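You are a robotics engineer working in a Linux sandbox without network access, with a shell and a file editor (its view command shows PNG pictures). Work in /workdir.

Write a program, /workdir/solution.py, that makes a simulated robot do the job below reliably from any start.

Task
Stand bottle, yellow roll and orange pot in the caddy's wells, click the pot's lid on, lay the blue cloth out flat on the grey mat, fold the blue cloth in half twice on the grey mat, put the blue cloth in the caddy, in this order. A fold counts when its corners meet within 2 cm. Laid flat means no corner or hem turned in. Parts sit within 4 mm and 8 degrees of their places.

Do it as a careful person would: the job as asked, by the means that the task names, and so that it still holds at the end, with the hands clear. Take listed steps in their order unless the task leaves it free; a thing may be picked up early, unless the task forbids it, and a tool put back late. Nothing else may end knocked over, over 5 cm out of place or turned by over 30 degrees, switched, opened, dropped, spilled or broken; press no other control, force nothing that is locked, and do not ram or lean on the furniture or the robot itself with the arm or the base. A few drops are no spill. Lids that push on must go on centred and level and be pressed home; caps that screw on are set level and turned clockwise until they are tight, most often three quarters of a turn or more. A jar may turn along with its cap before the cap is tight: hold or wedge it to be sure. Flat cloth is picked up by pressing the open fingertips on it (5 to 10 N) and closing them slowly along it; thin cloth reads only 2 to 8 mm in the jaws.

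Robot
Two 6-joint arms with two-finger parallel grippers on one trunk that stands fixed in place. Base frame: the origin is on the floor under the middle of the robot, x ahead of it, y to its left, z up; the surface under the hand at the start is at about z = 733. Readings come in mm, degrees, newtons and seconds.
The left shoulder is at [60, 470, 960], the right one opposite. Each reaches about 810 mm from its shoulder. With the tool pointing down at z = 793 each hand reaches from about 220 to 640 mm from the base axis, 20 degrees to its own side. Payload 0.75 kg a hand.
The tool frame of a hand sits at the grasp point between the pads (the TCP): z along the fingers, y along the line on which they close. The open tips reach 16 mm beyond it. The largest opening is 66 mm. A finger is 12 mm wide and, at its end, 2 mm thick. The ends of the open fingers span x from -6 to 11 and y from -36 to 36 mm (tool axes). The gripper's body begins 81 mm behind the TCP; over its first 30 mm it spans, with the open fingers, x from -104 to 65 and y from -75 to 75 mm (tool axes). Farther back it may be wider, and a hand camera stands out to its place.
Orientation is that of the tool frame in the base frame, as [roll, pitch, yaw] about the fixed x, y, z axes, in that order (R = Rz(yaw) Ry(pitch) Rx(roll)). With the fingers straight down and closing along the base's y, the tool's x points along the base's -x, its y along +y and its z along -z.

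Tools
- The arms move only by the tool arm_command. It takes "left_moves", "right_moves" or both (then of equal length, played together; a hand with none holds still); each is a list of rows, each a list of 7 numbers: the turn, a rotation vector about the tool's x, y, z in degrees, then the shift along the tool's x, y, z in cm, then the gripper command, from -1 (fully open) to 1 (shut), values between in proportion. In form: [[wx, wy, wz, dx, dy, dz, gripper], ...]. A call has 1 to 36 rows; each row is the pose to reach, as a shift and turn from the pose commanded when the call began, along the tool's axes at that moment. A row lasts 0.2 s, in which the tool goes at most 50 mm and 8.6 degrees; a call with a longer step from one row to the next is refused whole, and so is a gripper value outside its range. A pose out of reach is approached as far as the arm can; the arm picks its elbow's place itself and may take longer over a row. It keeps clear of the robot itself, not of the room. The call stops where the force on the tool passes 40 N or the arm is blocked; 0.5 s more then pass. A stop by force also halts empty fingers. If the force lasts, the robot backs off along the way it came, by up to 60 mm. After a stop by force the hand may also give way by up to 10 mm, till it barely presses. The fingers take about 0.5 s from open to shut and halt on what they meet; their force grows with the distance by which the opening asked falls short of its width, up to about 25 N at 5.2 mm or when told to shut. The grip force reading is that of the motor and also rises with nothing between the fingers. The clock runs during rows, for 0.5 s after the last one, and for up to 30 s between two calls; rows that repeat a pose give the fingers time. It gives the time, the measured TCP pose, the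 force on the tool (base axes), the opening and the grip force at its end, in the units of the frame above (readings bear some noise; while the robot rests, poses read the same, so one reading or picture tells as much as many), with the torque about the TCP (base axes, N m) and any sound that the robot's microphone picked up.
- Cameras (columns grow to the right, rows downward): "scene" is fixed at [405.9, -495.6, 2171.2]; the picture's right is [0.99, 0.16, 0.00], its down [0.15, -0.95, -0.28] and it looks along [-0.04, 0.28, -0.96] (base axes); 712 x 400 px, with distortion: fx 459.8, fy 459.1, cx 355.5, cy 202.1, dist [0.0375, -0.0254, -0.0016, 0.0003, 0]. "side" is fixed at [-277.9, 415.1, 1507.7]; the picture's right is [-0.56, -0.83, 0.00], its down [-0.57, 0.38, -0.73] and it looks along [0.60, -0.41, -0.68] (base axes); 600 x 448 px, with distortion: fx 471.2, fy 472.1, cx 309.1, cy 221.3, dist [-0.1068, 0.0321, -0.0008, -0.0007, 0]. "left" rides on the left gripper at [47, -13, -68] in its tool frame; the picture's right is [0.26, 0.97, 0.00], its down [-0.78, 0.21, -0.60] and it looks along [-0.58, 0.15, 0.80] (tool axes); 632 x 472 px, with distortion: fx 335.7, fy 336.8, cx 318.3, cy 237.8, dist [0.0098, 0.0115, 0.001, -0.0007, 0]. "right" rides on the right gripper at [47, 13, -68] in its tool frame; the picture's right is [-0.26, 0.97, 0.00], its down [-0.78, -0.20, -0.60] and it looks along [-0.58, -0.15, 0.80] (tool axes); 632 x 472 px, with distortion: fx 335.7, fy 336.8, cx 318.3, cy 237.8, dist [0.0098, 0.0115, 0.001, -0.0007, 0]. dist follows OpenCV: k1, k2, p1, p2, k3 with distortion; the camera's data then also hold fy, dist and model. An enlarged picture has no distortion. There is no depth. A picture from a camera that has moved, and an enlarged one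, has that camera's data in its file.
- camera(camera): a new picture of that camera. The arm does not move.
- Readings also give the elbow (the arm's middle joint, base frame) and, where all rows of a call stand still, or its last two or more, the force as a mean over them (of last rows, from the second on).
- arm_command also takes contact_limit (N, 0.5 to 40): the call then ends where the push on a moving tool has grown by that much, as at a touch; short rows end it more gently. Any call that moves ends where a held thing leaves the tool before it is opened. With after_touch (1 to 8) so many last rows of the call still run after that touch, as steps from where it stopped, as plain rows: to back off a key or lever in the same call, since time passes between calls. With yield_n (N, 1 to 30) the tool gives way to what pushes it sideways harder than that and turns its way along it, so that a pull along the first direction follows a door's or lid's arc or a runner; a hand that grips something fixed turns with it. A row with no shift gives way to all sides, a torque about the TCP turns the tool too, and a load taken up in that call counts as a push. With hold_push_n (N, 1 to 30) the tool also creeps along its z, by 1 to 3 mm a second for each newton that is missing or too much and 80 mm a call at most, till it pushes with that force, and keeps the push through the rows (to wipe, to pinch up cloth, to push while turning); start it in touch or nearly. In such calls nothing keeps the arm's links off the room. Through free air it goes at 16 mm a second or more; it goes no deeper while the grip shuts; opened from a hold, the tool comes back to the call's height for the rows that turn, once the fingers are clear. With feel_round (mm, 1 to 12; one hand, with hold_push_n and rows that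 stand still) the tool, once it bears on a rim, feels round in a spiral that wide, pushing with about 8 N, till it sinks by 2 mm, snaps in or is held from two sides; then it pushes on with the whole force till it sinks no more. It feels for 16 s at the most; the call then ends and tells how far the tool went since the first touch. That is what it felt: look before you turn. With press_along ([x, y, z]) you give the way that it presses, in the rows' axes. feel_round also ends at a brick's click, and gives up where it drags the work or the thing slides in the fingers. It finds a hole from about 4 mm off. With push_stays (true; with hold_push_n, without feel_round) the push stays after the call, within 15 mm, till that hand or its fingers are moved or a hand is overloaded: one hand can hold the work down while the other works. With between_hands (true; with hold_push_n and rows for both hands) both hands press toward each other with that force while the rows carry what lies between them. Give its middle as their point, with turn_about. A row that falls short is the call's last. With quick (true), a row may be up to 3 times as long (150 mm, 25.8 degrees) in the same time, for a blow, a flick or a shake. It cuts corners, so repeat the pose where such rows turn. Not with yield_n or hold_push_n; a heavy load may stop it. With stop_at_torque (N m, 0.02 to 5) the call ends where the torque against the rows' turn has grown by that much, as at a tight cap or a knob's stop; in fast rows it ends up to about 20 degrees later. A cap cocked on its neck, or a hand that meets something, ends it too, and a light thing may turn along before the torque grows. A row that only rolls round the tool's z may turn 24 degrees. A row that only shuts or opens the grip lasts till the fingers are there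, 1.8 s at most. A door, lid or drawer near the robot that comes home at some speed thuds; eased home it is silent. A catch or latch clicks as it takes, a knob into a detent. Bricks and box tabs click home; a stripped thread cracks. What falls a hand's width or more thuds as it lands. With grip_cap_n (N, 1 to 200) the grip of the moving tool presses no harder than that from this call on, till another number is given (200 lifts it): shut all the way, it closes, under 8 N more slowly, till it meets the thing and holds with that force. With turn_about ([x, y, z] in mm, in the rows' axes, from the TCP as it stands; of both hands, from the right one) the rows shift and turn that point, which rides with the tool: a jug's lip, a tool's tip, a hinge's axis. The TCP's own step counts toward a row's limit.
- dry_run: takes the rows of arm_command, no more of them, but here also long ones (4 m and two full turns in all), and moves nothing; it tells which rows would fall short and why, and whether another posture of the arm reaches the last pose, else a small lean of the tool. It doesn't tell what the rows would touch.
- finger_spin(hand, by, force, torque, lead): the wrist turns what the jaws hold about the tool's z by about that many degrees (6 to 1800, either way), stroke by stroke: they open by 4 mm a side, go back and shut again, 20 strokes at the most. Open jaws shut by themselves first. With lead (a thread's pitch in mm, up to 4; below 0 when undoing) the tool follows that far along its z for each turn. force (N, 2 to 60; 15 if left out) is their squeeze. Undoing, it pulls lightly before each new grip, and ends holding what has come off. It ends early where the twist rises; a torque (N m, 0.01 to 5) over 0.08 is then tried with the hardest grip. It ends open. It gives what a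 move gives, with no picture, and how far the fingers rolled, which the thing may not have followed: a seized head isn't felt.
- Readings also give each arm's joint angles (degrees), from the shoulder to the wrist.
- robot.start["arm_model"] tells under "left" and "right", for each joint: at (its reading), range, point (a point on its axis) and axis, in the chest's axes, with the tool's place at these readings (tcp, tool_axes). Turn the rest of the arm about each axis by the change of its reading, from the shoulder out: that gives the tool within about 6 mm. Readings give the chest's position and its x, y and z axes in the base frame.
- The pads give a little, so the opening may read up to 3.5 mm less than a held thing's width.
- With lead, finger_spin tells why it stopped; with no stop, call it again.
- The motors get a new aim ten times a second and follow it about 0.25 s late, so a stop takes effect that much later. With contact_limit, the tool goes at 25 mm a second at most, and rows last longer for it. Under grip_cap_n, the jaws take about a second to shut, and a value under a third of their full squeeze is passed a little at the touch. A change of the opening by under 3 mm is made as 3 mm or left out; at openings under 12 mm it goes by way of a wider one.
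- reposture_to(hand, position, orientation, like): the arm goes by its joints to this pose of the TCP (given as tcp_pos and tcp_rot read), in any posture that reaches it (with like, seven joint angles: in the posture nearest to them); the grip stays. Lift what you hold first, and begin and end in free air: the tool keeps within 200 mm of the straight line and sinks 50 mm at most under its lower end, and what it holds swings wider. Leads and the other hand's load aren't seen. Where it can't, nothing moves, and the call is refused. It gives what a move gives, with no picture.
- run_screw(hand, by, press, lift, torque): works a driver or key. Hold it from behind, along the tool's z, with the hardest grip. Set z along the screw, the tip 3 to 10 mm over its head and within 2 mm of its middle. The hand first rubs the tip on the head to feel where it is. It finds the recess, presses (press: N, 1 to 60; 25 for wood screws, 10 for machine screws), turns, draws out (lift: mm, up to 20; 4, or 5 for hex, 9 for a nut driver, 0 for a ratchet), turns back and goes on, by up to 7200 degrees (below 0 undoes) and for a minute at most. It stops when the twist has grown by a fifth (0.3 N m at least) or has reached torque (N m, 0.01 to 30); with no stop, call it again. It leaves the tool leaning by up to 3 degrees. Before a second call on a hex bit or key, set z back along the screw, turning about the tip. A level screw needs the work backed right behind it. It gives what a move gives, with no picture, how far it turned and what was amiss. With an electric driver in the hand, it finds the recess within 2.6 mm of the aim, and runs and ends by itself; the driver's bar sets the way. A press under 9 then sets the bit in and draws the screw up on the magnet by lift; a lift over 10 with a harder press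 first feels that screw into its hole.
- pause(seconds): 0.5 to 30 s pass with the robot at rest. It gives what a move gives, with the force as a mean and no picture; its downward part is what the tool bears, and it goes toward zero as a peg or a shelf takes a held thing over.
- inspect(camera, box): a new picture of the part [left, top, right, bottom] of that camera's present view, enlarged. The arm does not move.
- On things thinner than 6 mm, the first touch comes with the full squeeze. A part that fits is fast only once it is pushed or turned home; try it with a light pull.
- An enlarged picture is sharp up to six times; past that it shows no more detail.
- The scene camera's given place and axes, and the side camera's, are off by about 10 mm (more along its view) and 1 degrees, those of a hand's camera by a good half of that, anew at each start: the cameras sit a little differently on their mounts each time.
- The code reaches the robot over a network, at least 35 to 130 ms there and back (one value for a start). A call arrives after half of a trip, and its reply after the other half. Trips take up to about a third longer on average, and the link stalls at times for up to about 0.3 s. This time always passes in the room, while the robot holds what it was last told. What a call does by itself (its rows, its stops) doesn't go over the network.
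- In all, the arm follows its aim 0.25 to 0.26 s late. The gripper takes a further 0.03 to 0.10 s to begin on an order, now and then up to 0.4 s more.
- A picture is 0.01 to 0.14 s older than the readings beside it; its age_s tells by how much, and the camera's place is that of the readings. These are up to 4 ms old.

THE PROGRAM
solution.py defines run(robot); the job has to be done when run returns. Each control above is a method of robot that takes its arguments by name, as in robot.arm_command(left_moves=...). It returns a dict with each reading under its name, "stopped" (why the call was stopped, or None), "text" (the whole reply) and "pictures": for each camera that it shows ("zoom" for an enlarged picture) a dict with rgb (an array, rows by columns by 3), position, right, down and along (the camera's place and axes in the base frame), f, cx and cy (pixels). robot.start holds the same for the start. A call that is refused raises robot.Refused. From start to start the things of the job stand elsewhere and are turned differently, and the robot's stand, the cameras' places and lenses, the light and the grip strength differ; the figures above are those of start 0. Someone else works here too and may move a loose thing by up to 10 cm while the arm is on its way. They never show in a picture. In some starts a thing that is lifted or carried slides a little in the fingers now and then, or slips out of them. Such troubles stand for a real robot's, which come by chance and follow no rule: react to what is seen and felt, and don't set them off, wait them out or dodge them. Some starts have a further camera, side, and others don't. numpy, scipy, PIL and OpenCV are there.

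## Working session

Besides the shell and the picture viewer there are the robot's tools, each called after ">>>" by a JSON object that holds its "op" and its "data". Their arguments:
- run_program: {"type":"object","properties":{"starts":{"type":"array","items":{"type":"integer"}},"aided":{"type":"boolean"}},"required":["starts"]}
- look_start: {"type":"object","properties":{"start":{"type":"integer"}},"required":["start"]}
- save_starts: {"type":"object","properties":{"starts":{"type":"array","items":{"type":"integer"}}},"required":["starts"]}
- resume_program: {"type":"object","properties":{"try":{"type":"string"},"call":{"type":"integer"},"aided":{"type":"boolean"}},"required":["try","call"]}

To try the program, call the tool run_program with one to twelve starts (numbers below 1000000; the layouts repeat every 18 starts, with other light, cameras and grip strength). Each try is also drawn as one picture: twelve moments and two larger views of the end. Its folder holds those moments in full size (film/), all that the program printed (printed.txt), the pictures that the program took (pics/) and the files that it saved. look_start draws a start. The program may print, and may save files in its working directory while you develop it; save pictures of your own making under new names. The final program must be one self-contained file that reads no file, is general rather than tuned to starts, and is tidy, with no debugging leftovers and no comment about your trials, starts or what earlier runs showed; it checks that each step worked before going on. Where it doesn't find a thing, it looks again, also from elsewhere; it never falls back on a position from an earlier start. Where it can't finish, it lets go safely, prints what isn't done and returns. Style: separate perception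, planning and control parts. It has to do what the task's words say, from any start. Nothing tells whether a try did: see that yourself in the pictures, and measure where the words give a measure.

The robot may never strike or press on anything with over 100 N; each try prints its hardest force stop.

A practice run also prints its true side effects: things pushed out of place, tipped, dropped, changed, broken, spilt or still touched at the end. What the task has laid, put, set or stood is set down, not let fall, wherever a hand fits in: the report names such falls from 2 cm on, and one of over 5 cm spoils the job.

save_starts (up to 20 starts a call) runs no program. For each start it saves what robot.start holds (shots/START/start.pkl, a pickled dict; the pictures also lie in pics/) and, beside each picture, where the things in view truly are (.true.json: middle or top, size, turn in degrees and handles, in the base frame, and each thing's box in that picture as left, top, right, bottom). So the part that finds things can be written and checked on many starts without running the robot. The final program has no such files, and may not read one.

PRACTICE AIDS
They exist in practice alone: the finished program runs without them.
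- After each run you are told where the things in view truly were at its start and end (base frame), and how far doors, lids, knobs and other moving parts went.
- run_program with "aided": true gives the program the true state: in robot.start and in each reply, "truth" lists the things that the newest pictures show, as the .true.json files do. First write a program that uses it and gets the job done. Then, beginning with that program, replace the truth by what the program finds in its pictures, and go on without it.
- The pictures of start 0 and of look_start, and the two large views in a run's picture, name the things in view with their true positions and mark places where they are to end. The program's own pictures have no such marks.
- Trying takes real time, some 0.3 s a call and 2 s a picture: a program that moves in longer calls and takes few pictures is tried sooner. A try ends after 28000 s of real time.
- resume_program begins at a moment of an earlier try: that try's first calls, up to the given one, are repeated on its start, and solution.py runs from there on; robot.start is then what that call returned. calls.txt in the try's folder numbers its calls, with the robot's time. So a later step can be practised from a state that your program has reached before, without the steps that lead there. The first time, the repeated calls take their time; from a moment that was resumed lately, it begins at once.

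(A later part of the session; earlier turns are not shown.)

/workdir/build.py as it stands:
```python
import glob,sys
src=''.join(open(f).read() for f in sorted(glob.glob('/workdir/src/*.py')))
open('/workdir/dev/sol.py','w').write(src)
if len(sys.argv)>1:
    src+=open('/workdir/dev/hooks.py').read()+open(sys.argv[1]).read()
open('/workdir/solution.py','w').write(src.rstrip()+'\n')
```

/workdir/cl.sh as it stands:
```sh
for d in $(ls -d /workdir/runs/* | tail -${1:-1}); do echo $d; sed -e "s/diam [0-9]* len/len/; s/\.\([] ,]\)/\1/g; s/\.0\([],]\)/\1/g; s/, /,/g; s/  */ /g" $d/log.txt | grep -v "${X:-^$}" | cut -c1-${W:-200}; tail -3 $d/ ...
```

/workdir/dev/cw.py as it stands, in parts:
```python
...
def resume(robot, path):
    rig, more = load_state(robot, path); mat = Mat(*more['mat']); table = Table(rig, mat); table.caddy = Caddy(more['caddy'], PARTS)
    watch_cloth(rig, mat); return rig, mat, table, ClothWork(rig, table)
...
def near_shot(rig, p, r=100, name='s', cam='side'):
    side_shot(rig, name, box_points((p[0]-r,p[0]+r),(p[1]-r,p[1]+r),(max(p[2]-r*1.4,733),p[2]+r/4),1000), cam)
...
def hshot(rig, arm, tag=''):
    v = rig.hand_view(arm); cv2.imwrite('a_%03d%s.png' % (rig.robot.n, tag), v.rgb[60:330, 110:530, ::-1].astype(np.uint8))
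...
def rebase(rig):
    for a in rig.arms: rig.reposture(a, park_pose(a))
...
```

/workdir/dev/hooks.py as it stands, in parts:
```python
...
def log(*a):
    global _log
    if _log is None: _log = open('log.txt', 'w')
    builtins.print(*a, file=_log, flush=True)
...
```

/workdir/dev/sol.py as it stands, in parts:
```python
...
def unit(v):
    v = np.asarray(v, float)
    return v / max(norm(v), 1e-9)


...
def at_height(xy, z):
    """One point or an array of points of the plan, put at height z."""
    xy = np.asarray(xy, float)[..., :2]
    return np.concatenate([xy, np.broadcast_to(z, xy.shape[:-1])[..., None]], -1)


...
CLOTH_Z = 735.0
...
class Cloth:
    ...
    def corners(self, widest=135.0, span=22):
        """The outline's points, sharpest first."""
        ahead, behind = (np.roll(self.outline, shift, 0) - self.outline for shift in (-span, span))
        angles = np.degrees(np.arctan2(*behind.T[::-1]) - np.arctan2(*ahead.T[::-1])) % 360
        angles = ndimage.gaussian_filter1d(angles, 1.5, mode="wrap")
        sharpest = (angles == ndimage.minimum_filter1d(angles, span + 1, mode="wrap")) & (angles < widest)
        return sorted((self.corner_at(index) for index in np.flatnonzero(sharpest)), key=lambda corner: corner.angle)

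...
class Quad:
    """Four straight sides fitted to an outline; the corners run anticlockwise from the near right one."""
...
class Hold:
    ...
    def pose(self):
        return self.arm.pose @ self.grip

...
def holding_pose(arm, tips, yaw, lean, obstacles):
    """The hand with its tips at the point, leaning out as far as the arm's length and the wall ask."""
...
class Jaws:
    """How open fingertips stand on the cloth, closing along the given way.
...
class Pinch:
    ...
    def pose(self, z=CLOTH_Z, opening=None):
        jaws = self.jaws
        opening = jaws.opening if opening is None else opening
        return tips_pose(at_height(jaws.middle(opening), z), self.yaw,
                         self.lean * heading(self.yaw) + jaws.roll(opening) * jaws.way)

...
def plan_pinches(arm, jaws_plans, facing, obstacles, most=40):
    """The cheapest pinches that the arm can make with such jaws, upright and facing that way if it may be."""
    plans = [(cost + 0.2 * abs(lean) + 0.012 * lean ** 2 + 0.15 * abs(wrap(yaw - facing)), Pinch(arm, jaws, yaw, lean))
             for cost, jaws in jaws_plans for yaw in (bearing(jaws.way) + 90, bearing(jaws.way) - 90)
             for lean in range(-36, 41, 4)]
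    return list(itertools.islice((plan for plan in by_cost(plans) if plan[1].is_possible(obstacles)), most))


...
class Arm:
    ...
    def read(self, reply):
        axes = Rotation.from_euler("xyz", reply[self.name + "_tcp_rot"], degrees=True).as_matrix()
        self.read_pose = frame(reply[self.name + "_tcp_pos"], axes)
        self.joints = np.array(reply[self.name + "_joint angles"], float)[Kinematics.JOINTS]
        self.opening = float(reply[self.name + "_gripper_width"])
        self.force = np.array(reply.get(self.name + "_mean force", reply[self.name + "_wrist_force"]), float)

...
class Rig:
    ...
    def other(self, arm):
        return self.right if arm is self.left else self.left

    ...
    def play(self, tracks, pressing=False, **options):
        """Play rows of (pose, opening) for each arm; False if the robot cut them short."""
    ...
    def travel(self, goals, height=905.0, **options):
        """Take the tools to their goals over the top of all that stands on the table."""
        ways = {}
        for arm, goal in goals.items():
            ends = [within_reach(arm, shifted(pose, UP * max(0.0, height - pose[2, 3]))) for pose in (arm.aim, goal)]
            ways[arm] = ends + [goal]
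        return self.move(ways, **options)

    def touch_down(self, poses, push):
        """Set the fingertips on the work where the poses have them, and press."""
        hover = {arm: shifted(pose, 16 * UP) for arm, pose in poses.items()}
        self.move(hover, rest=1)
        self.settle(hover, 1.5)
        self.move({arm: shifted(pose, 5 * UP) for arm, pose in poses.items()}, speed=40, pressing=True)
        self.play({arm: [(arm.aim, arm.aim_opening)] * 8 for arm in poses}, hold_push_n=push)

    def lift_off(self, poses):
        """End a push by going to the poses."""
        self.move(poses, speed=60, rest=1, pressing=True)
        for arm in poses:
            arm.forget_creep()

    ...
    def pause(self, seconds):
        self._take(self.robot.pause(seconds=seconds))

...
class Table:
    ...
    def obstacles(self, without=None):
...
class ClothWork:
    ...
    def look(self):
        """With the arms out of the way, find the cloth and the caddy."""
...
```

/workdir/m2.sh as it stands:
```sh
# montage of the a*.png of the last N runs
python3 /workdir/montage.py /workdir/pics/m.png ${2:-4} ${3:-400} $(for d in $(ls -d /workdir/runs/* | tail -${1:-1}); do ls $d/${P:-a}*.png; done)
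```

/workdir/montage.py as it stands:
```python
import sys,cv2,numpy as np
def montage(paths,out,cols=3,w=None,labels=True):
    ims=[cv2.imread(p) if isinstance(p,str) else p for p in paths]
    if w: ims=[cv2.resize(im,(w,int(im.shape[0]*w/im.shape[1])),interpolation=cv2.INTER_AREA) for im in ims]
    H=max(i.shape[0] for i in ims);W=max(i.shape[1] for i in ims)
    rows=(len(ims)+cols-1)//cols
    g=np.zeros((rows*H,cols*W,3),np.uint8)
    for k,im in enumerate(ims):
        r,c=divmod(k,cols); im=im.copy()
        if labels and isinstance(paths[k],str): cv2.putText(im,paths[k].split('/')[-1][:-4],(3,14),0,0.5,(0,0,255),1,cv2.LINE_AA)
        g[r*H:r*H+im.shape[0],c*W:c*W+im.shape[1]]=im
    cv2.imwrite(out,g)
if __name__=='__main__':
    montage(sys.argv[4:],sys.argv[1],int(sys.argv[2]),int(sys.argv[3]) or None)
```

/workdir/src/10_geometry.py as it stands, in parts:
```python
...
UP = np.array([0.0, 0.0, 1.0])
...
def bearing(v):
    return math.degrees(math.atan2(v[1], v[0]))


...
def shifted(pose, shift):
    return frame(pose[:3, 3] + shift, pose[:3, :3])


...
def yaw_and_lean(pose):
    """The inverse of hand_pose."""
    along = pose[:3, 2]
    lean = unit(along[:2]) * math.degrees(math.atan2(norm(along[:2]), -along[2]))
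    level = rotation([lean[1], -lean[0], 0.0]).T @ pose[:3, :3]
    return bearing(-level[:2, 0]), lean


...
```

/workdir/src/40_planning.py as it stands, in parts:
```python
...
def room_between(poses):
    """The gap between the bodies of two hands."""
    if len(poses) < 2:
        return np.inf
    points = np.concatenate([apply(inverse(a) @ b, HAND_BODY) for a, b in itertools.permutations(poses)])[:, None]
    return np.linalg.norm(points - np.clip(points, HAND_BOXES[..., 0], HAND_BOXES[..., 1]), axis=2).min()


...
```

>>> {"op": "resume_program", "data": {"try": "071_start27", "call": 524, "aided": true}}

```text
start 27: the program ran to its end; ended at 752 s after 33 calls; force stops 0; side effects: none; picture: runs/073_start27/film.png
truly, at the start (base frame, mm): caddy middle [385.0, -305.0, 745.0], turned -6.0 degrees; small cleaner bottle middle [314.0, 318.0, 782.0], turned -67.0 degrees; bag roll middle [297.0, 413.0, 772.0], turned 147.0 degrees; shard pot middle [380.0, 427.0, 760.0], turned 14.0 degrees; shard pot lid middle [409.0, 301.0, 743.0], turned 12.0 degrees; blue cloth middle [613.0, 333.0, 749.0], its own corners [[615.0, 435.0, 731.0], [637.0, 342.0, 731.0], [573.0, 189.0, 734.0], [699.0, 319.0, 760.0]], 29% lying open; grey mat top [475.0, 29.0, 733.0], turned -90.0 degrees; caddy top [382.0, -340.0, 734.0], turned -6.0 degrees
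truly, at the end (base frame, mm): caddy middle [388.0, -304.0, 745.0], turned -6.0 degrees; small cleaner bottle middle [328.0, -198.0, 786.0], turned -111.0 degrees; bag roll middle [475.0, -214.0, 776.0], turned -68.0 degrees; shard pot middle [405.0, -206.0, 764.0], turned 179.0 degrees; shard pot lid middle [405.0, -206.0, 801.0], turned -114.0 degrees; blue cloth middle [466.0, 22.0, 735.0], its own corners [[349.0, -136.0, 740.0], [586.0, -85.0, 750.0], [597.0, 170.0, 739.0], [304.0, 155.0, 734.0]], 92% lying open; grey mat top [475.0, 29.0, 733.0], turned -90.0 degrees; caddy top [384.0, -338.0, 734.0], turned -6.0 degrees; blue tablet carton middle [268.0, -555.0, 738.0], turned 3.0 degrees
```

```bash
cd /workdir; bash cl.sh 1; bash m2.sh 1 4 380
```

```text
/workdir/runs/073_start27
LOOK 352 0.98 spread 0.99 len [291 287 296 294] skew 2 blunt [-1 31 1.9 1.5] wav 12.4 c [-21 -1]
room 0.0
[558.3 -60.1 737.3] [-4.9 -2.4 4.6] [406.4 70.8 733.2] [-1.8 2 11 ]
[577.6 -75.1 737.8] [2 5.7 3 ] [406.7 69.9 733.1] [-0.9 1 9.9]
[599.7 -91 738.5] [1.1 4.5 2.1] [407.2 69.6 733.3] [-0.7 1.3 10.4]
LOOK 378 0.92 spread 0.94 len [273 281 287 292] skew 6 blunt [-1.1 20.7 3.7 2 ] wav 6.4 c [-9 -8]
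```

View /workdir/pics/m.png

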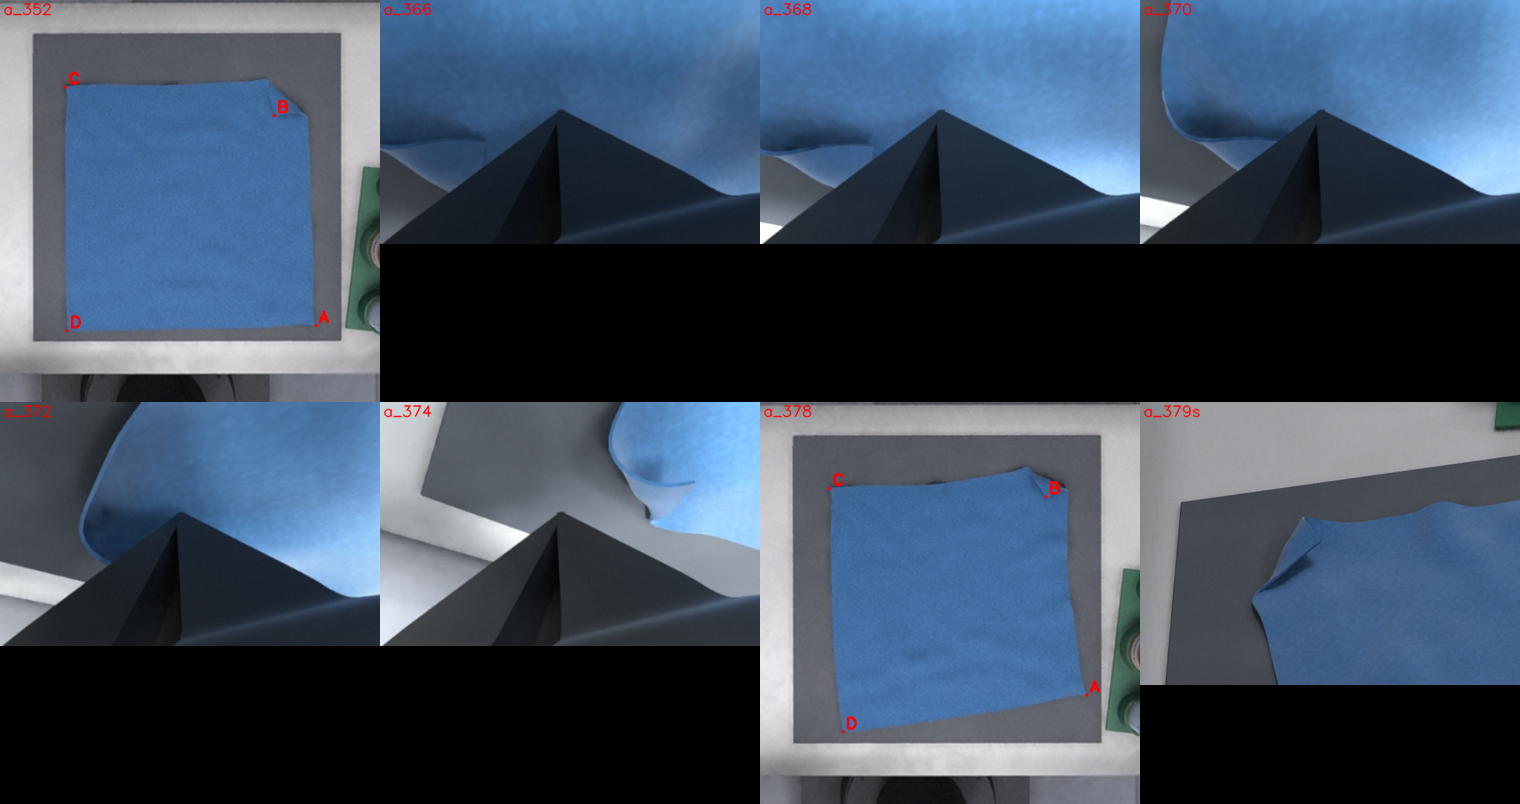

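```bash
cd /workdir && cat > dev/e52.py <<'E'
exec(open('/workdir/dev/cw.py').read())
def run(robot):
    rig,mat,table,work=resume(robot,'/workdir/runs/071_start27/heap0.pkl'); rebase(rig)
    q=Quad(work.look()); k=q.blunt.argmax(); c=q.corners[k]; inward=unit(q.corners.mean(0)-c); b=q.blunt[k]
    arm=rig.right if k<2 else rig.left
    jaws=Jaws(c+(2*b+6)*inward,inward,66,1,0)
    p=plan_pinches(arm,[(0,jaws)],0,table.obstacles())[0][1]; log('lean',p.lean,p.yaw)
    jaws.roll=lambda w:-min(6,math.degrees(2.5/(w+2)))
    rig.travel({arm:p.pose(CLOTH_Z+40,0)},height=880,opening=0)
    rig.touch_down({arm:p.pose(CLOTH_Z,0)},5.0); hshot(rig,arm)
    for w0,w1 in ((0,16),(16,32),(32,48),(48,66)):
        rig.play({arm:[(p.pose(CLOTH_Z+5,w),w) for w in np.linspace(w0,w1,5)[1:]]},hold_push_n=5.0); hshot(rig,arm); log(arm.opening,arm.tips,arm.force)
    near_shot(rig,at_height(c+30*inward,735),70,'s')
    rig.lift_off({arm:p.pose(CLOTH_Z+40,66)}); hshot(rig,arm)
    work.look(); near_shot(rig,at_height(c+30*inward,735),70,'s')
E
python3 build.py dev/e52.py
```

```text
(no output)
```

>>> {"op": "resume_program", "data": {"try": "071_start27", "call": 524, "aided": true}}

```text
start 27: the program ran to its end; ended at 743 s after 29 calls; force stops 0; side effects: none; picture: runs/074_start27/film.png
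truly, at the start (base frame, mm): caddy middle [385.0, -305.0, 745.0], turned -6.0 degrees; small cleaner bottle middle [314.0, 318.0, 782.0], turned -67.0 degrees; bag roll middle [297.0, 413.0, 772.0], turned 147.0 degrees; shard pot middle [380.0, 427.0, 760.0], turned 14.0 degrees; shard pot lid middle [409.0, 301.0, 743.0], turned 12.0 degrees; blue cloth middle [613.0, 333.0, 749.0], its own corners [[615.0, 435.0, 731.0], [637.0, 342.0, 731.0], [573.0, 189.0, 734.0], [699.0, 319.0, 760.0]], 29% lying open; grey mat top [475.0, 29.0, 733.0], turned -90.0 degrees; caddy top [382.0, -340.0, 734.0], turned -6.0 degrees
truly, at the end (base frame, mm): caddy middle [388.0, -304.0, 745.0], turned -6.0 degrees; small cleaner bottle middle [328.0, -198.0, 786.0], turned -111.0 degrees; bag roll middle [475.0, -214.0, 776.0], turned -68.0 degrees; shard pot middle [405.0, -206.0, 764.0], turned 179.0 degrees; shard pot lid middle [405.0, -206.0, 801.0], turned -114.0 degrees; blue cloth middle [456.0, 30.0, 735.0], its own corners [[318.0, -125.0, 740.0], [581.0, -86.0, 746.0], [596.0, 181.0, 739.0], [302.0, 171.0, 734.0]], 98% lying open; grey mat top [475.0, 29.0, 733.0], turned -90.0 degrees; caddy top [384.0, -338.0, 734.0], turned -6.0 degrees; blue tablet carton middle [268.0, -555.0, 738.0], turned 3.0 degrees
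```

```bash
cd /workdir; bash cl.sh 1; bash m2.sh 1 5 380
```

```text
/workdir/runs/074_start27
LOOK 352 0.98 spread 0.99 len [292 287 297 294] skew 2 blunt [-1 31 1.9 1.5] wav 12.4 c [-21 -1]
lean 20 46.582541911187576
16.1 [561.9 -60.1 738.8] [-4.2 -2.6 6 ]
32.3 [566.9 -64.1 739.2] [-4 -2.8 6.3]
48.2 [572.7 -69 739.2] [-2 0 4.7]
66.0 [579.3 -75 738.9] [-2.8 0.2 4.4]
LOOK 374 0.98 spread 1.00 len [289 287 296 294] skew 2 blunt [-1.1 22.4 1.9 2 ] wav 7.3 c [-19 1]
```

View /workdir/pics/m.png

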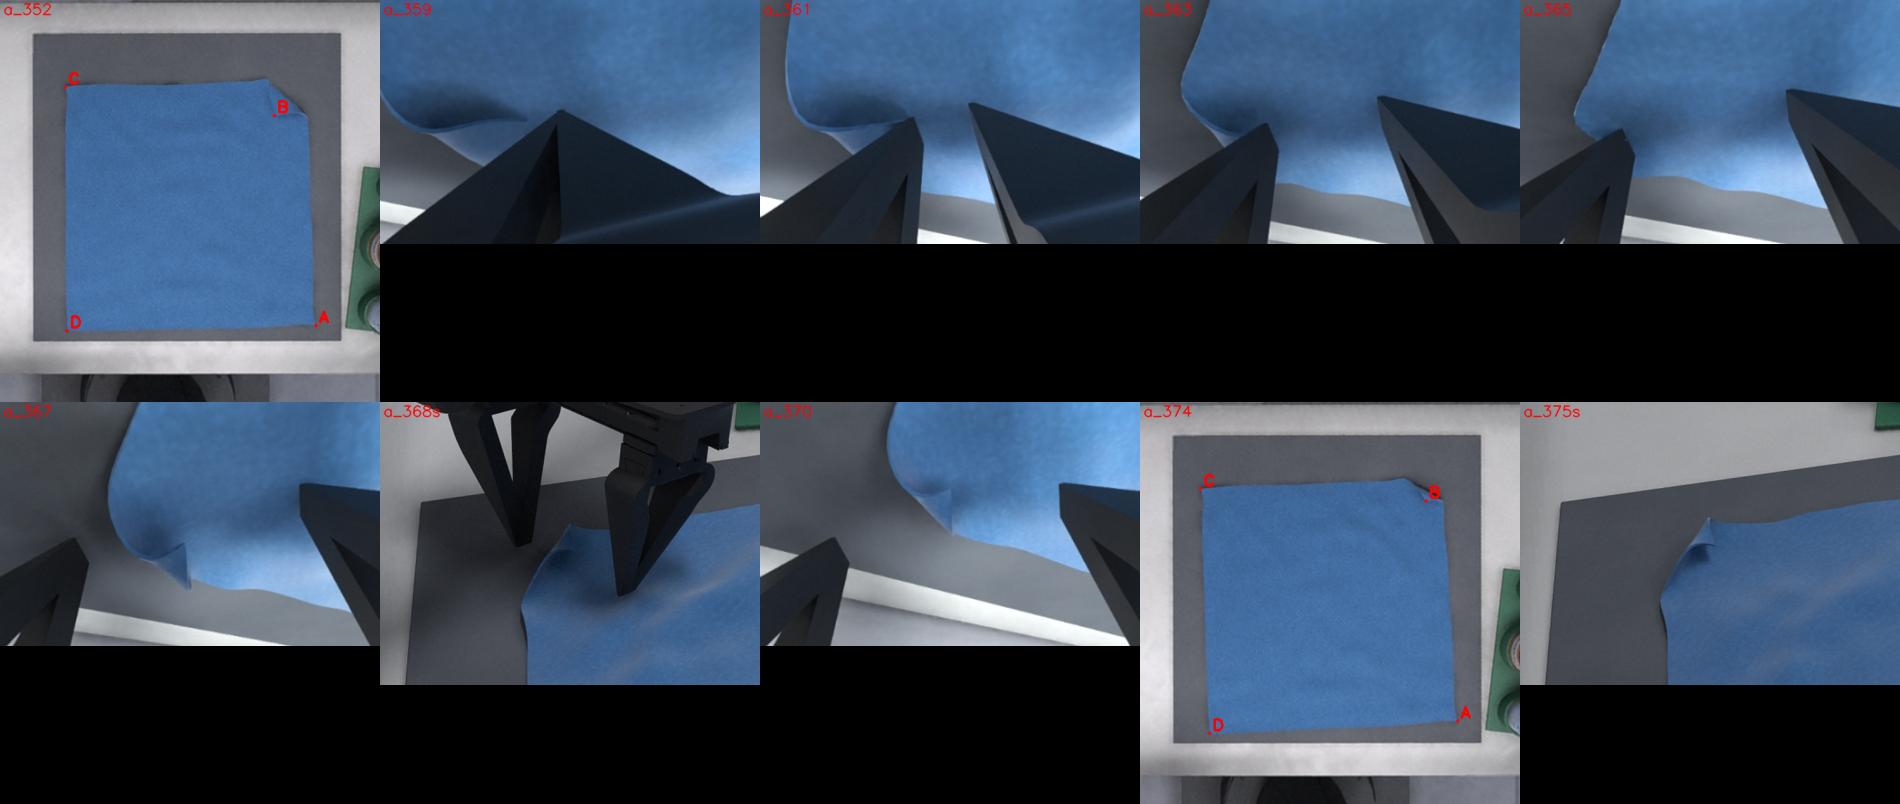

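```bash
cd /workdir && cat > dev/e53.py <<'E'
exec(open('/workdir/dev/cw.py').read())
def run(robot):
    rig,mat,table,work=resume(robot,'/workdir/runs/071_start27/heap0.pkl'); rebase(rig)
    q=Quad(work.look()); k=q.blunt.argmax(); c=q.corners[k]; inward=unit(q.corners.mean(0)-c); b=q.blunt[k]
    arm=rig.right if k<2 else rig.left
    jaws=Jaws(c+(2*b+6)*inward,inward,66,1,0)
    p=plan_pinches(arm,[(0,jaws)],0,table.obstacles())[0][1]; log('lean',p.lean,p.yaw)
    jaws.roll=lambda w:-min(6,math.degrees(2.5/(w+2)))
    rig.travel({arm:p.pose(CLOTH_Z+40,0)},height=880,opening=0)
    rig.touch_down({arm:p.pose(CLOTH_Z,0)},5.0)
    rig.play({arm:[(p.pose(CLOTH_Z+5,w),w) for w in np.linspace(0,48,13)[1:]]},hold_push_n=5.0); hshot(rig,arm)
    jaws.roll=lambda w:1.0
    rig.play({arm:[(p.pose(CLOTH_Z+5,48),48)]*5},hold_push_n=10.0,push_stays=True); near_shot(rig,at_height(c+30*inward,735),70,'s')
    rig.pause(30); rig.pause(30); near_shot(rig,at_height(c+30*inward,735),70,'s')
    rig.lift_off({arm:p.pose(CLOTH_Z+40,48)}); hshot(rig,arm)
    work.look(); near_shot(rig,at_height(c+30*inward,735),70,'s')
    rig.pause(30); work.look()
E
python3 build.py dev/e53.py
```

```text
(no output)
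```

>>> {"op": "resume_program", "data": {"try": "071_start27", "call": 524, "aided": true}}

```text
start 27: the program ran to its end; ended at 834 s after 30 calls; force stops 0; side effects: none; picture: runs/075_start27/film.png
truly, at the start (base frame, mm): caddy middle [385.0, -305.0, 745.0], turned -6.0 degrees; small cleaner bottle middle [314.0, 318.0, 782.0], turned -67.0 degrees; bag roll middle [297.0, 413.0, 772.0], turned 147.0 degrees; shard pot middle [380.0, 427.0, 760.0], turned 14.0 degrees; shard pot lid middle [409.0, 301.0, 743.0], turned 12.0 degrees; blue cloth middle [613.0, 333.0, 749.0], its own corners [[615.0, 435.0, 731.0], [637.0, 342.0, 731.0], [573.0, 189.0, 734.0], [699.0, 319.0, 760.0]], 29% lying open; grey mat top [475.0, 29.0, 733.0], turned -90.0 degrees; caddy top [382.0, -340.0, 734.0], turned -6.0 degrees
truly, at the end (base frame, mm): caddy middle [388.0, -304.0, 745.0], turned -6.0 degrees; small cleaner bottle middle [328.0, -198.0, 786.0], turned -111.0 degrees; bag roll middle [475.0, -214.0, 776.0], turned -68.0 degrees; shard pot middle [405.0, -206.0, 764.0], turned 179.0 degrees; shard pot lid middle [405.0, -206.0, 801.0], turned -114.0 degrees; blue cloth middle [457.0, 31.0, 735.0], its own corners [[322.0, -126.0, 740.0], [586.0, -86.0, 745.0], [594.0, 185.0, 739.0], [301.0, 170.0, 734.0]], 99% lying open; grey mat top [475.0, 29.0, 733.0], turned -90.0 degrees; caddy top [384.0, -338.0, 734.0], turned -6.0 degrees; blue tablet carton middle [268.0, -555.0, 738.0], turned 3.0 degrees
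```

```bash
cd /workdir; bash cl.sh 1; bash m2.sh 1 4 380
```

```text
/workdir/runs/075_start27
LOOK 352 0.98 spread 0.99 len [292 287 297 294] skew 2 blunt [-1 31 1.9 1.5] wav 12.4 c [-21 -1]
lean 20 46.582541911187576
LOOK 371 0.99 spread 1.00 len [286 289 297 295] skew 2 blunt [-0.9 16.7 2.4 1.8] wav 4.0 c [-18 2]
LOOK 376 0.99 spread 1.00 len [286 289 297 294] skew 2 blunt [-0.7 16.8 2.5 1.8] wav 3.7 c [-18 2]
```

View /workdir/pics/m.png

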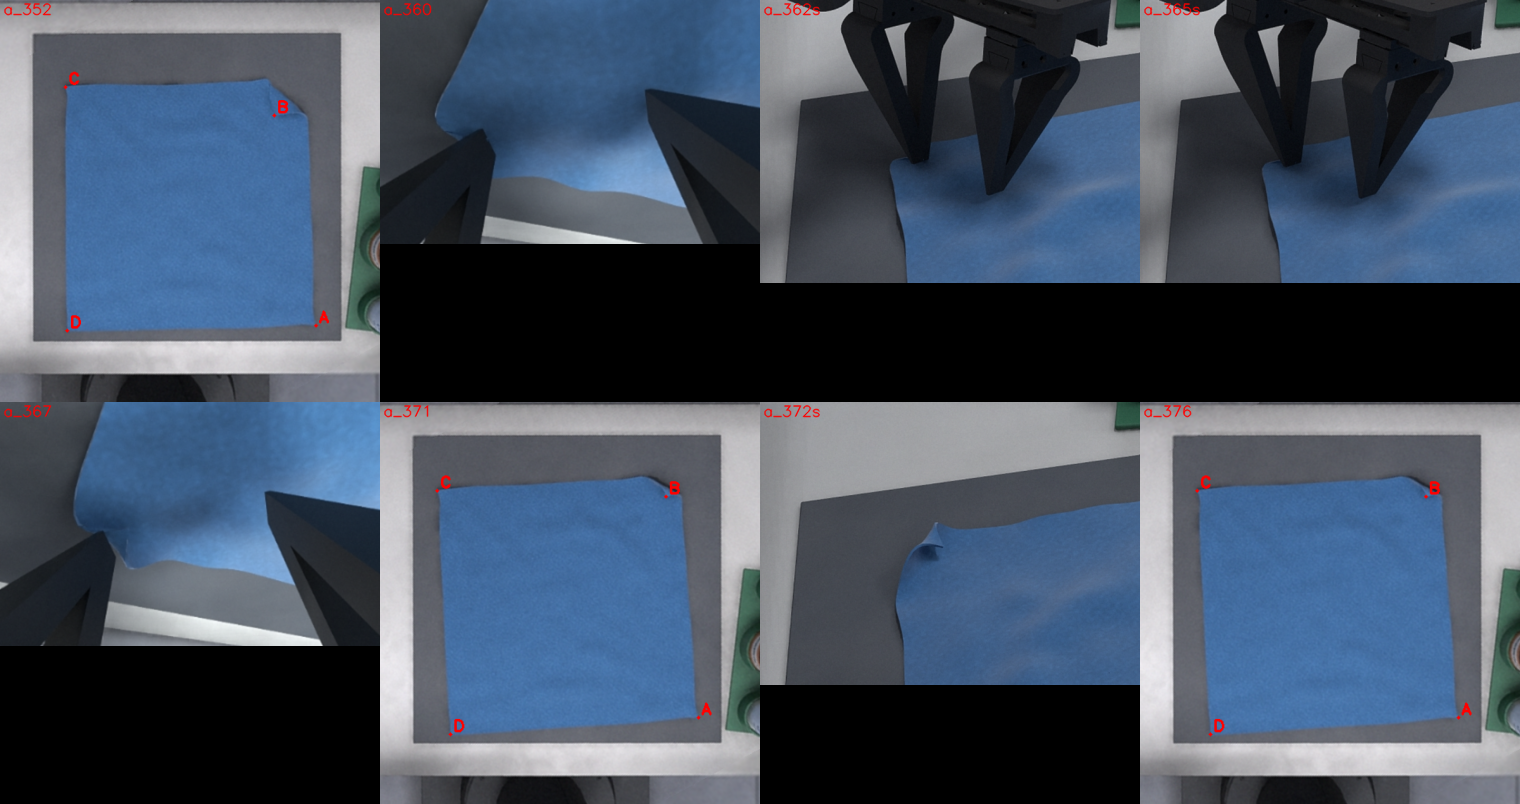

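```bash
cd /workdir && for s in 19 22 23 24 34; do echo == $s; bash sp.sh runs/071_start$s | sed -E 's/\[[0-9 ]+\] sk[0-9]+ //; s/ w[0-9]+ c \[[^]]*\]//; s/ \([lr][^)]*\)//g; s/ [0-9.]+\// /; s/>side/>s/; s/( T)+/ T/' | tr '\n' ';' ; echo; done
```

```text
== 19
372 0.24 d256 >tip;390 0.36 d344 >tip;407 0.32 d346 >tip;424 0.33 d338 >tip;440 0.41 d391 >diag T s376;464 0.48 d410 >s+ s238;485 0.35 d372 >diag s378;510 0.45 d400 >s+ s217;527 0.58 d340 >tip;545 0.53 d345 >tip;560 0.41 d302 >tip;575 0.42 d311 >tip;590 0.49 d341 >tip;606 0.49 d343 >tip;621 0.38 d318 >tip;635 0.42 d326 >tip T;654 0.34 d308 >tip;669 0.53 d331 >tip;687 0.46 d292 >tip;702 0.25 d286 >tip;718 0.35 d377 >diag s376;742 0.47 d408 >s+ s231;760 0.33 d375 >diag s378;784 0.37 d407 >s+ s236;809 0.68 d367 >s- T;832 0.67 d362 >s- s253;854 0.95 b[5 -2 22 2] >s-;870 0.97 b[5 -2 23 3] >s+;888 0.97 b[-3 12 3 15] >s- s234;906 0.97 b[-2 12 2 16] >s+ s233;
== 22
398 0.27 d277 >tip;416 0.35 d372 >diag s379;440 0.51 d396 >s+ T s237;468 0.36 d371 >diag s380;490 0.39 d410 >s+ s226;506 0.43 d362 >diag T s378;541 0.31 d395 >s+ s223;573 0.27 d334 >tip;588 0.36 d409 >diag s379;607 0.39 d402 >s+ s224;629 0.72 d370 >s- s222;647 0.94 b[24 2 1 0] >s- s228;667 0.95 b[8 1 0 1] >s+ s246;685 0.94 b[3 11 -4 -1] >s- LOST LOST;711 0.94 b[4 14 0 1] >s+ s245;729 0.96 b[16 4 14 3] >s-;745 0.95 b[9 3 1 -1] >s+;763 0.93 b[2 13 -4 16] >tip T;782 0.40 d399 >diag s376;803 0.46 d410 >s+ s233;821 0.76 b[29 20 10 3] >s-;839 0.96 b[23 1 5 0] >s-;857 0.92 b[27 3 3 -2] >s+ s271;879 0.94 b[-1 28 -3 12] >s-;897 0.96 b[-0 27 -2 2] >s+;914 0.95 b[31 2 3 1] >s-;930 0.95 b[29 7 3 0] >s+ s258;951 0.84 b[0 -0 -5 2] >tip;969 0.31 d378 >diag T s378;993 0.45 d401 >s+ s272;
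== 23
404 0.22 d252 >tip;421 0.32 d287 >tip;436 0.28 d247 >tip;451 0.29 d327 >tip;465 0.33 d322 >tip;479 0.28 d305 >tip;494 0.42 d390 >diag s382;516 0.49 d411 >s+ s260;546 0.39 d386 >diag s379;565 0.30 d399 >s+ T s227;590 0.28 d300 >tip;606 0.29 d392 >diag T s378;625 0.49 d405 >s+ s233;645 0.34 d356 >diag s380;672 0.29 d405 >s+ s221;693 0.42 d333 >tip;707 0.31 d261 >tip;721 0.41 d296 >tip;739 0.40 d325 >tip;755 0.44 d324 >tip;766 0.45 d333 >tip;778 0.46 d334 >tip;795 0.55 d388 >diag T s381;824 0.50 d389 >s+;844 0.50 d384 >s+ s211;866 0.68 d351 >s-;881 0.96 b[2 4 7 9] >s-;896 0.97 b[-0 3 7 9] >s+;910 0.97 b[5 1 13 4] >s-;925 1.00 b[3 3 14 3] >s+;
== 24
374 0.26 d262 >tip;388 0.41 d386 >diag s352;407 0.43 d389 >s+ T s243 T T;429 0.50 d377 >diag T s342 LOST;448 0.33 d393 >s+ T LOST s194 LOST;465 0.40 d391 >diag T s376 T LOST;488 0.43 d404 >s+ T s204 T T;509 0.25 d300 >tip T;527 0.25 d307 >tip T LOST LOST;543 0.24 d311 >tip T;559 0.20 d192 >tip T;577 0.23 d212 >tip T LOST;595 0.22 d203 >tip T;613 0.19 d175 >tip T LOST LOST;629 0.20 d179 >tip T LOST LOST;646 0.21 d182 >tip T;666 0.20 d182 >tip T LOST LOST;681 0.21 d183 >tip T LOST T LOST;697 0.21 d201 >tip;712 0.30 d296 >tip T;733 0.40 d277 >tip T;750 0.30 d291 >tip T LOST LOST;766 0.22 d213 >tip T;784 0.27 d251 >tip T;805 0.31 d298 >tip T;824 0.29 d286 >tip T;844 0.28 d225 >tip T LOST LOST;863 0.29 d216 >tip T LOST LOST;882 0.24 d263 >tip T LOST LOST;899 0.23 d219 >tip T;
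== 34
510 0.20 d259 >tip;525 0.32 d336 >tip;539 0.33 d322 >tip;554 0.35 d296 >tip;568 0.20 d200 >tip;585 0.42 d365 >diag T s378;609 0.48 d413 >s+ T s244;630 0.87 b[10 9 2 0] >s-;645 0.96 b[9 6 38 1] >s-;660 0.97 b[4 2 11 1] >s+;676 0.97 b[7 4 -0 9] >s- s250;693 0.99 b[1 4 3 8] >s+ s248;710 1.00 b[2 3 3 2];722 0.38 b[0 3 2 0] gaps [251 391 287 288 373 252];733 0.51 b[0 2 12 0] gaps [20 302 286 286 270 23];743 0.50 b[3 11 1 1] gaps [21 306 290 289 274 23];757 0.16 b[5 12 1 2 ] gaps [7 234 226 234 226 22];768 0.27 b[1 52 5 11 ] gaps [27 45 65 51 71 24];771 0.27 d204 >tip;LOOK 785 0.12;LOOK 786 0.12;
```

```bash
cd /workdir && python3 montage.py pics/m.png 6 320 $(ls runs/071_start19/a_*.png | head -24) $(ls runs/071_start23/a_*.png | sed -n 7,18p)
```

```text
(no output)
```

View /workdir/pics/m.png

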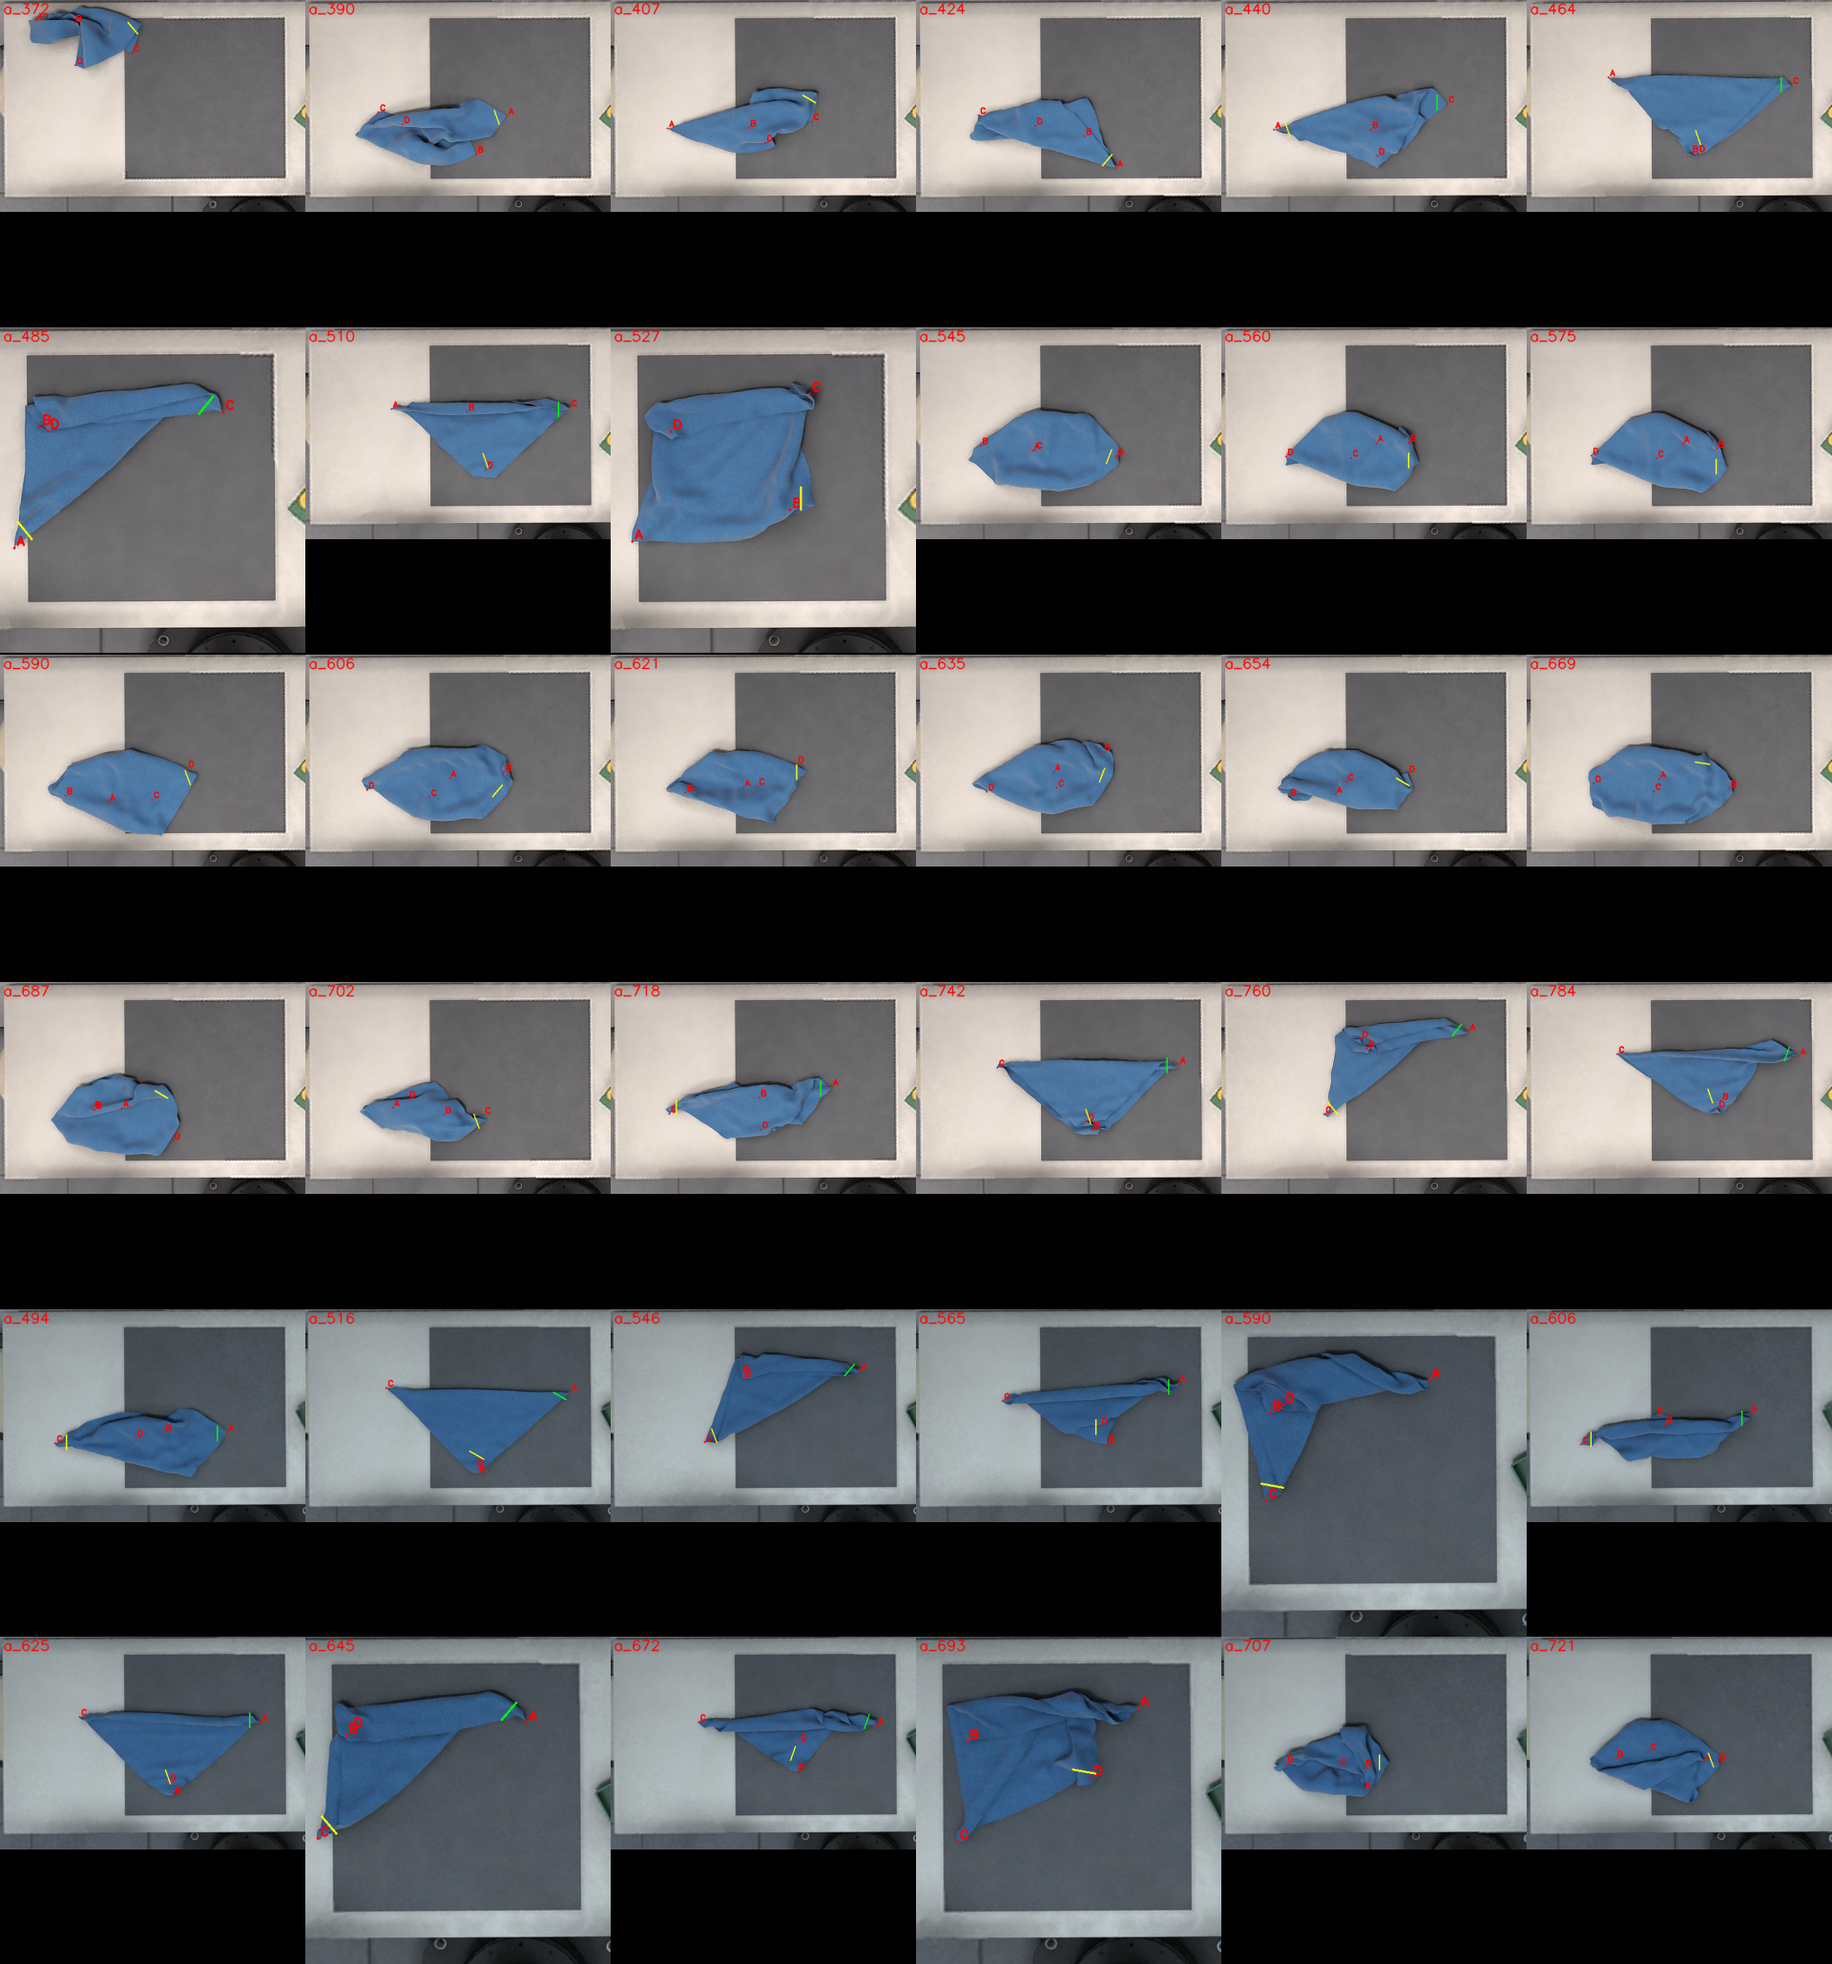

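```bash
cd /workdir && cat > dev/e54.py <<'E'
exec(open('/workdir/dev/cw.py').read())
def run(robot):
    rig,mat,table,work=resume(robot,'/workdir/runs/071_start27/heap0.pkl'); rebase(rig); ob=table.obstacles()
    for rep in range(2):
        q=Quad(work.look()); k=q.blunt.argmax(); c=q.corners[k]; inward=unit(q.corners.mean(0)-c); b=q.blunt[k]
        if b<7: break
        arm=rig.right if k<2 else rig.left; oth=rig.other(arm)
        def P(a,xy,yaw,lean): 
            t=at_height(xy,CLOTH_Z); return holding_pose(a,t,yaw,lean,ob)
        hold=P(oth,c+190*inward,bearing(inward),-22*inward)
        ds=np.arange(2*b+12,-70,-6.0)
        way=[P(arm,c+d*inward,bearing(inward)+180,15*inward) for d in ds]
        log('room',room_between([hold,way[0]][::oth.side]),yaw_and_lean(hold),yaw_and_lean(way[0]))
        rig.travel({arm:shifted(way[0],40*UP),oth:shifted(hold,40*UP)},height=880,opening=0)
        rig.touch_down({oth:hold},12.0); rig.play({oth:[(oth.aim,0)]*3},hold_push_n=12.0,push_stays=True)
        rig.touch_down({arm:way[0]},4.0)
        for i in range(0,len(way)-1,8):
            rig.play({arm:[(shifted(p,5*UP),0) for p in way[1+i:9+i]]},hold_push_n=4.0); near_shot(rig,at_height(c+30*inward,735),90,'s'); log(arm.tips,arm.force,oth.tips,oth.force)
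        rig.lift_off({a:shifted(a.aim,40*UP) for a in rig.arms})
        work.look(); near_shot(rig,at_height(c+30*inward,735),70,'s')
E
python3 build.py dev/e54.py; grep -n "def room_between" -A22 src/40_planning.py; grep -n "def hand_pose" -A16 src/10_geometry.py
```

```text
17:def room_between(poses):
18-    """The gap between the bodies of two hands."""
19-    if len(poses) < 2:
20-        return np.inf
21-    points = np.concatenate([apply(inverse(a) @ b, HAND_BODY) for a, b in itertools.permutations(poses)])[:, None]
22-    return np.linalg.norm(points - np.clip(points, HAND_BOXES[..., 0], HAND_BOXES[..., 1]), axis=2).min()
23-
24-
25-def trunk_clearance(pose):
26-    """How far the hand is in front of the room that the robot keeps round its stand."""
27-    body = apply(pose, HAND_BODY)
28-    return (body[:, 0] - 185 + 0.8 * np.maximum(body[:, 2] - 860, 0)).min()
29-
30-
31-class Obstacles:
32-    """What stands on the table, as upright posts (x, y, radius, top), and the wall behind it."""
33-
34-    def __init__(self, mat, posts=()):
35-        self.mat, self.posts = mat, np.array([(0, 0, 0, 0), *posts], float)
36-
37-    def clearance(self, points):
38-        beside = np.linalg.norm(points[:, None, :2] - self.posts[:, :2], axis=2) - self.posts[:, 2]
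39-        return min(np.maximum(beside, points[:, 2:] - self.posts[:, 3]).min(), self.wall_clearance(points))
88:def hand_pose(position, yaw, lean=(0.0, 0.0)):
89-    """Fingers down and turned by yaw, then swung by |lean| degrees to point along lean."""
90-    return frame(position, rotation([lean[1], -lean[0], 0.0]) @ rotation(yaw * UP) @ FINGERS_DOWN)
91-
92-
93-def yaw_and_lean(pose):
94-    """The inverse of hand_pose."""
95-    along = pose[:3, 2]
96-    lean = unit(along[:2]) * math.degrees(math.atan2(norm(along[:2]), -along[2]))
97-    level = rotation([lean[1], -lean[0], 0.0]).T @ pose[:3, :3]
98-    return bearing(-level[:2, 0]), lean
99-
100-
101-def pose_gap(a, b):
102-    return norm(a[:3, 3] - b[:3, 3]), norm(rotation_vector(a[:3, :3].T @ b[:3, :3]))
103-
104-
```

>>> {"op": "resume_program", "data": {"try": "071_start27", "call": 524, "aided": true}}

```text
start 27: the program ran to its end; ended at 787 s after 53 calls; force stops 1, the hardest at 40 N; side effects: none; picture: runs/076_start27/film.png
truly, at the start (base frame, mm): caddy middle [385.0, -305.0, 745.0], turned -6.0 degrees; small cleaner bottle middle [314.0, 318.0, 782.0], turned -67.0 degrees; bag roll middle [297.0, 413.0, 772.0], turned 147.0 degrees; shard pot middle [380.0, 427.0, 760.0], turned 14.0 degrees; shard pot lid middle [409.0, 301.0, 743.0], turned 12.0 degrees; blue cloth middle [613.0, 333.0, 749.0], its own corners [[615.0, 435.0, 731.0], [637.0, 342.0, 731.0], [573.0, 189.0, 734.0], [699.0, 319.0, 760.0]], 29% lying open; grey mat top [475.0, 29.0, 733.0], turned -90.0 degrees; caddy top [382.0, -340.0, 734.0], turned -6.0 degrees
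truly, at the end (base frame, mm): caddy middle [388.0, -304.0, 745.0], turned -6.0 degrees; small cleaner bottle middle [328.0, -198.0, 786.0], turned -111.0 degrees; bag roll middle [475.0, -214.0, 776.0], turned -68.0 degrees; shard pot middle [405.0, -206.0, 764.0], turned 179.0 degrees; shard pot lid middle [405.0, -206.0, 801.0], turned -114.0 degrees; blue cloth middle [500.0, -11.0, 735.0], its own corners [[391.0, -179.0, 741.0], [632.0, -104.0, 757.0], [623.0, 149.0, 739.0], [331.0, 107.0, 734.0]], 94% lying open; grey mat top [475.0, 29.0, 733.0], turned -90.0 degrees; caddy top [384.0, -338.0, 734.0], turned -6.0 degrees; blue tablet carton middle [268.0, -555.0, 738.0], turned 3.0 degrees
```

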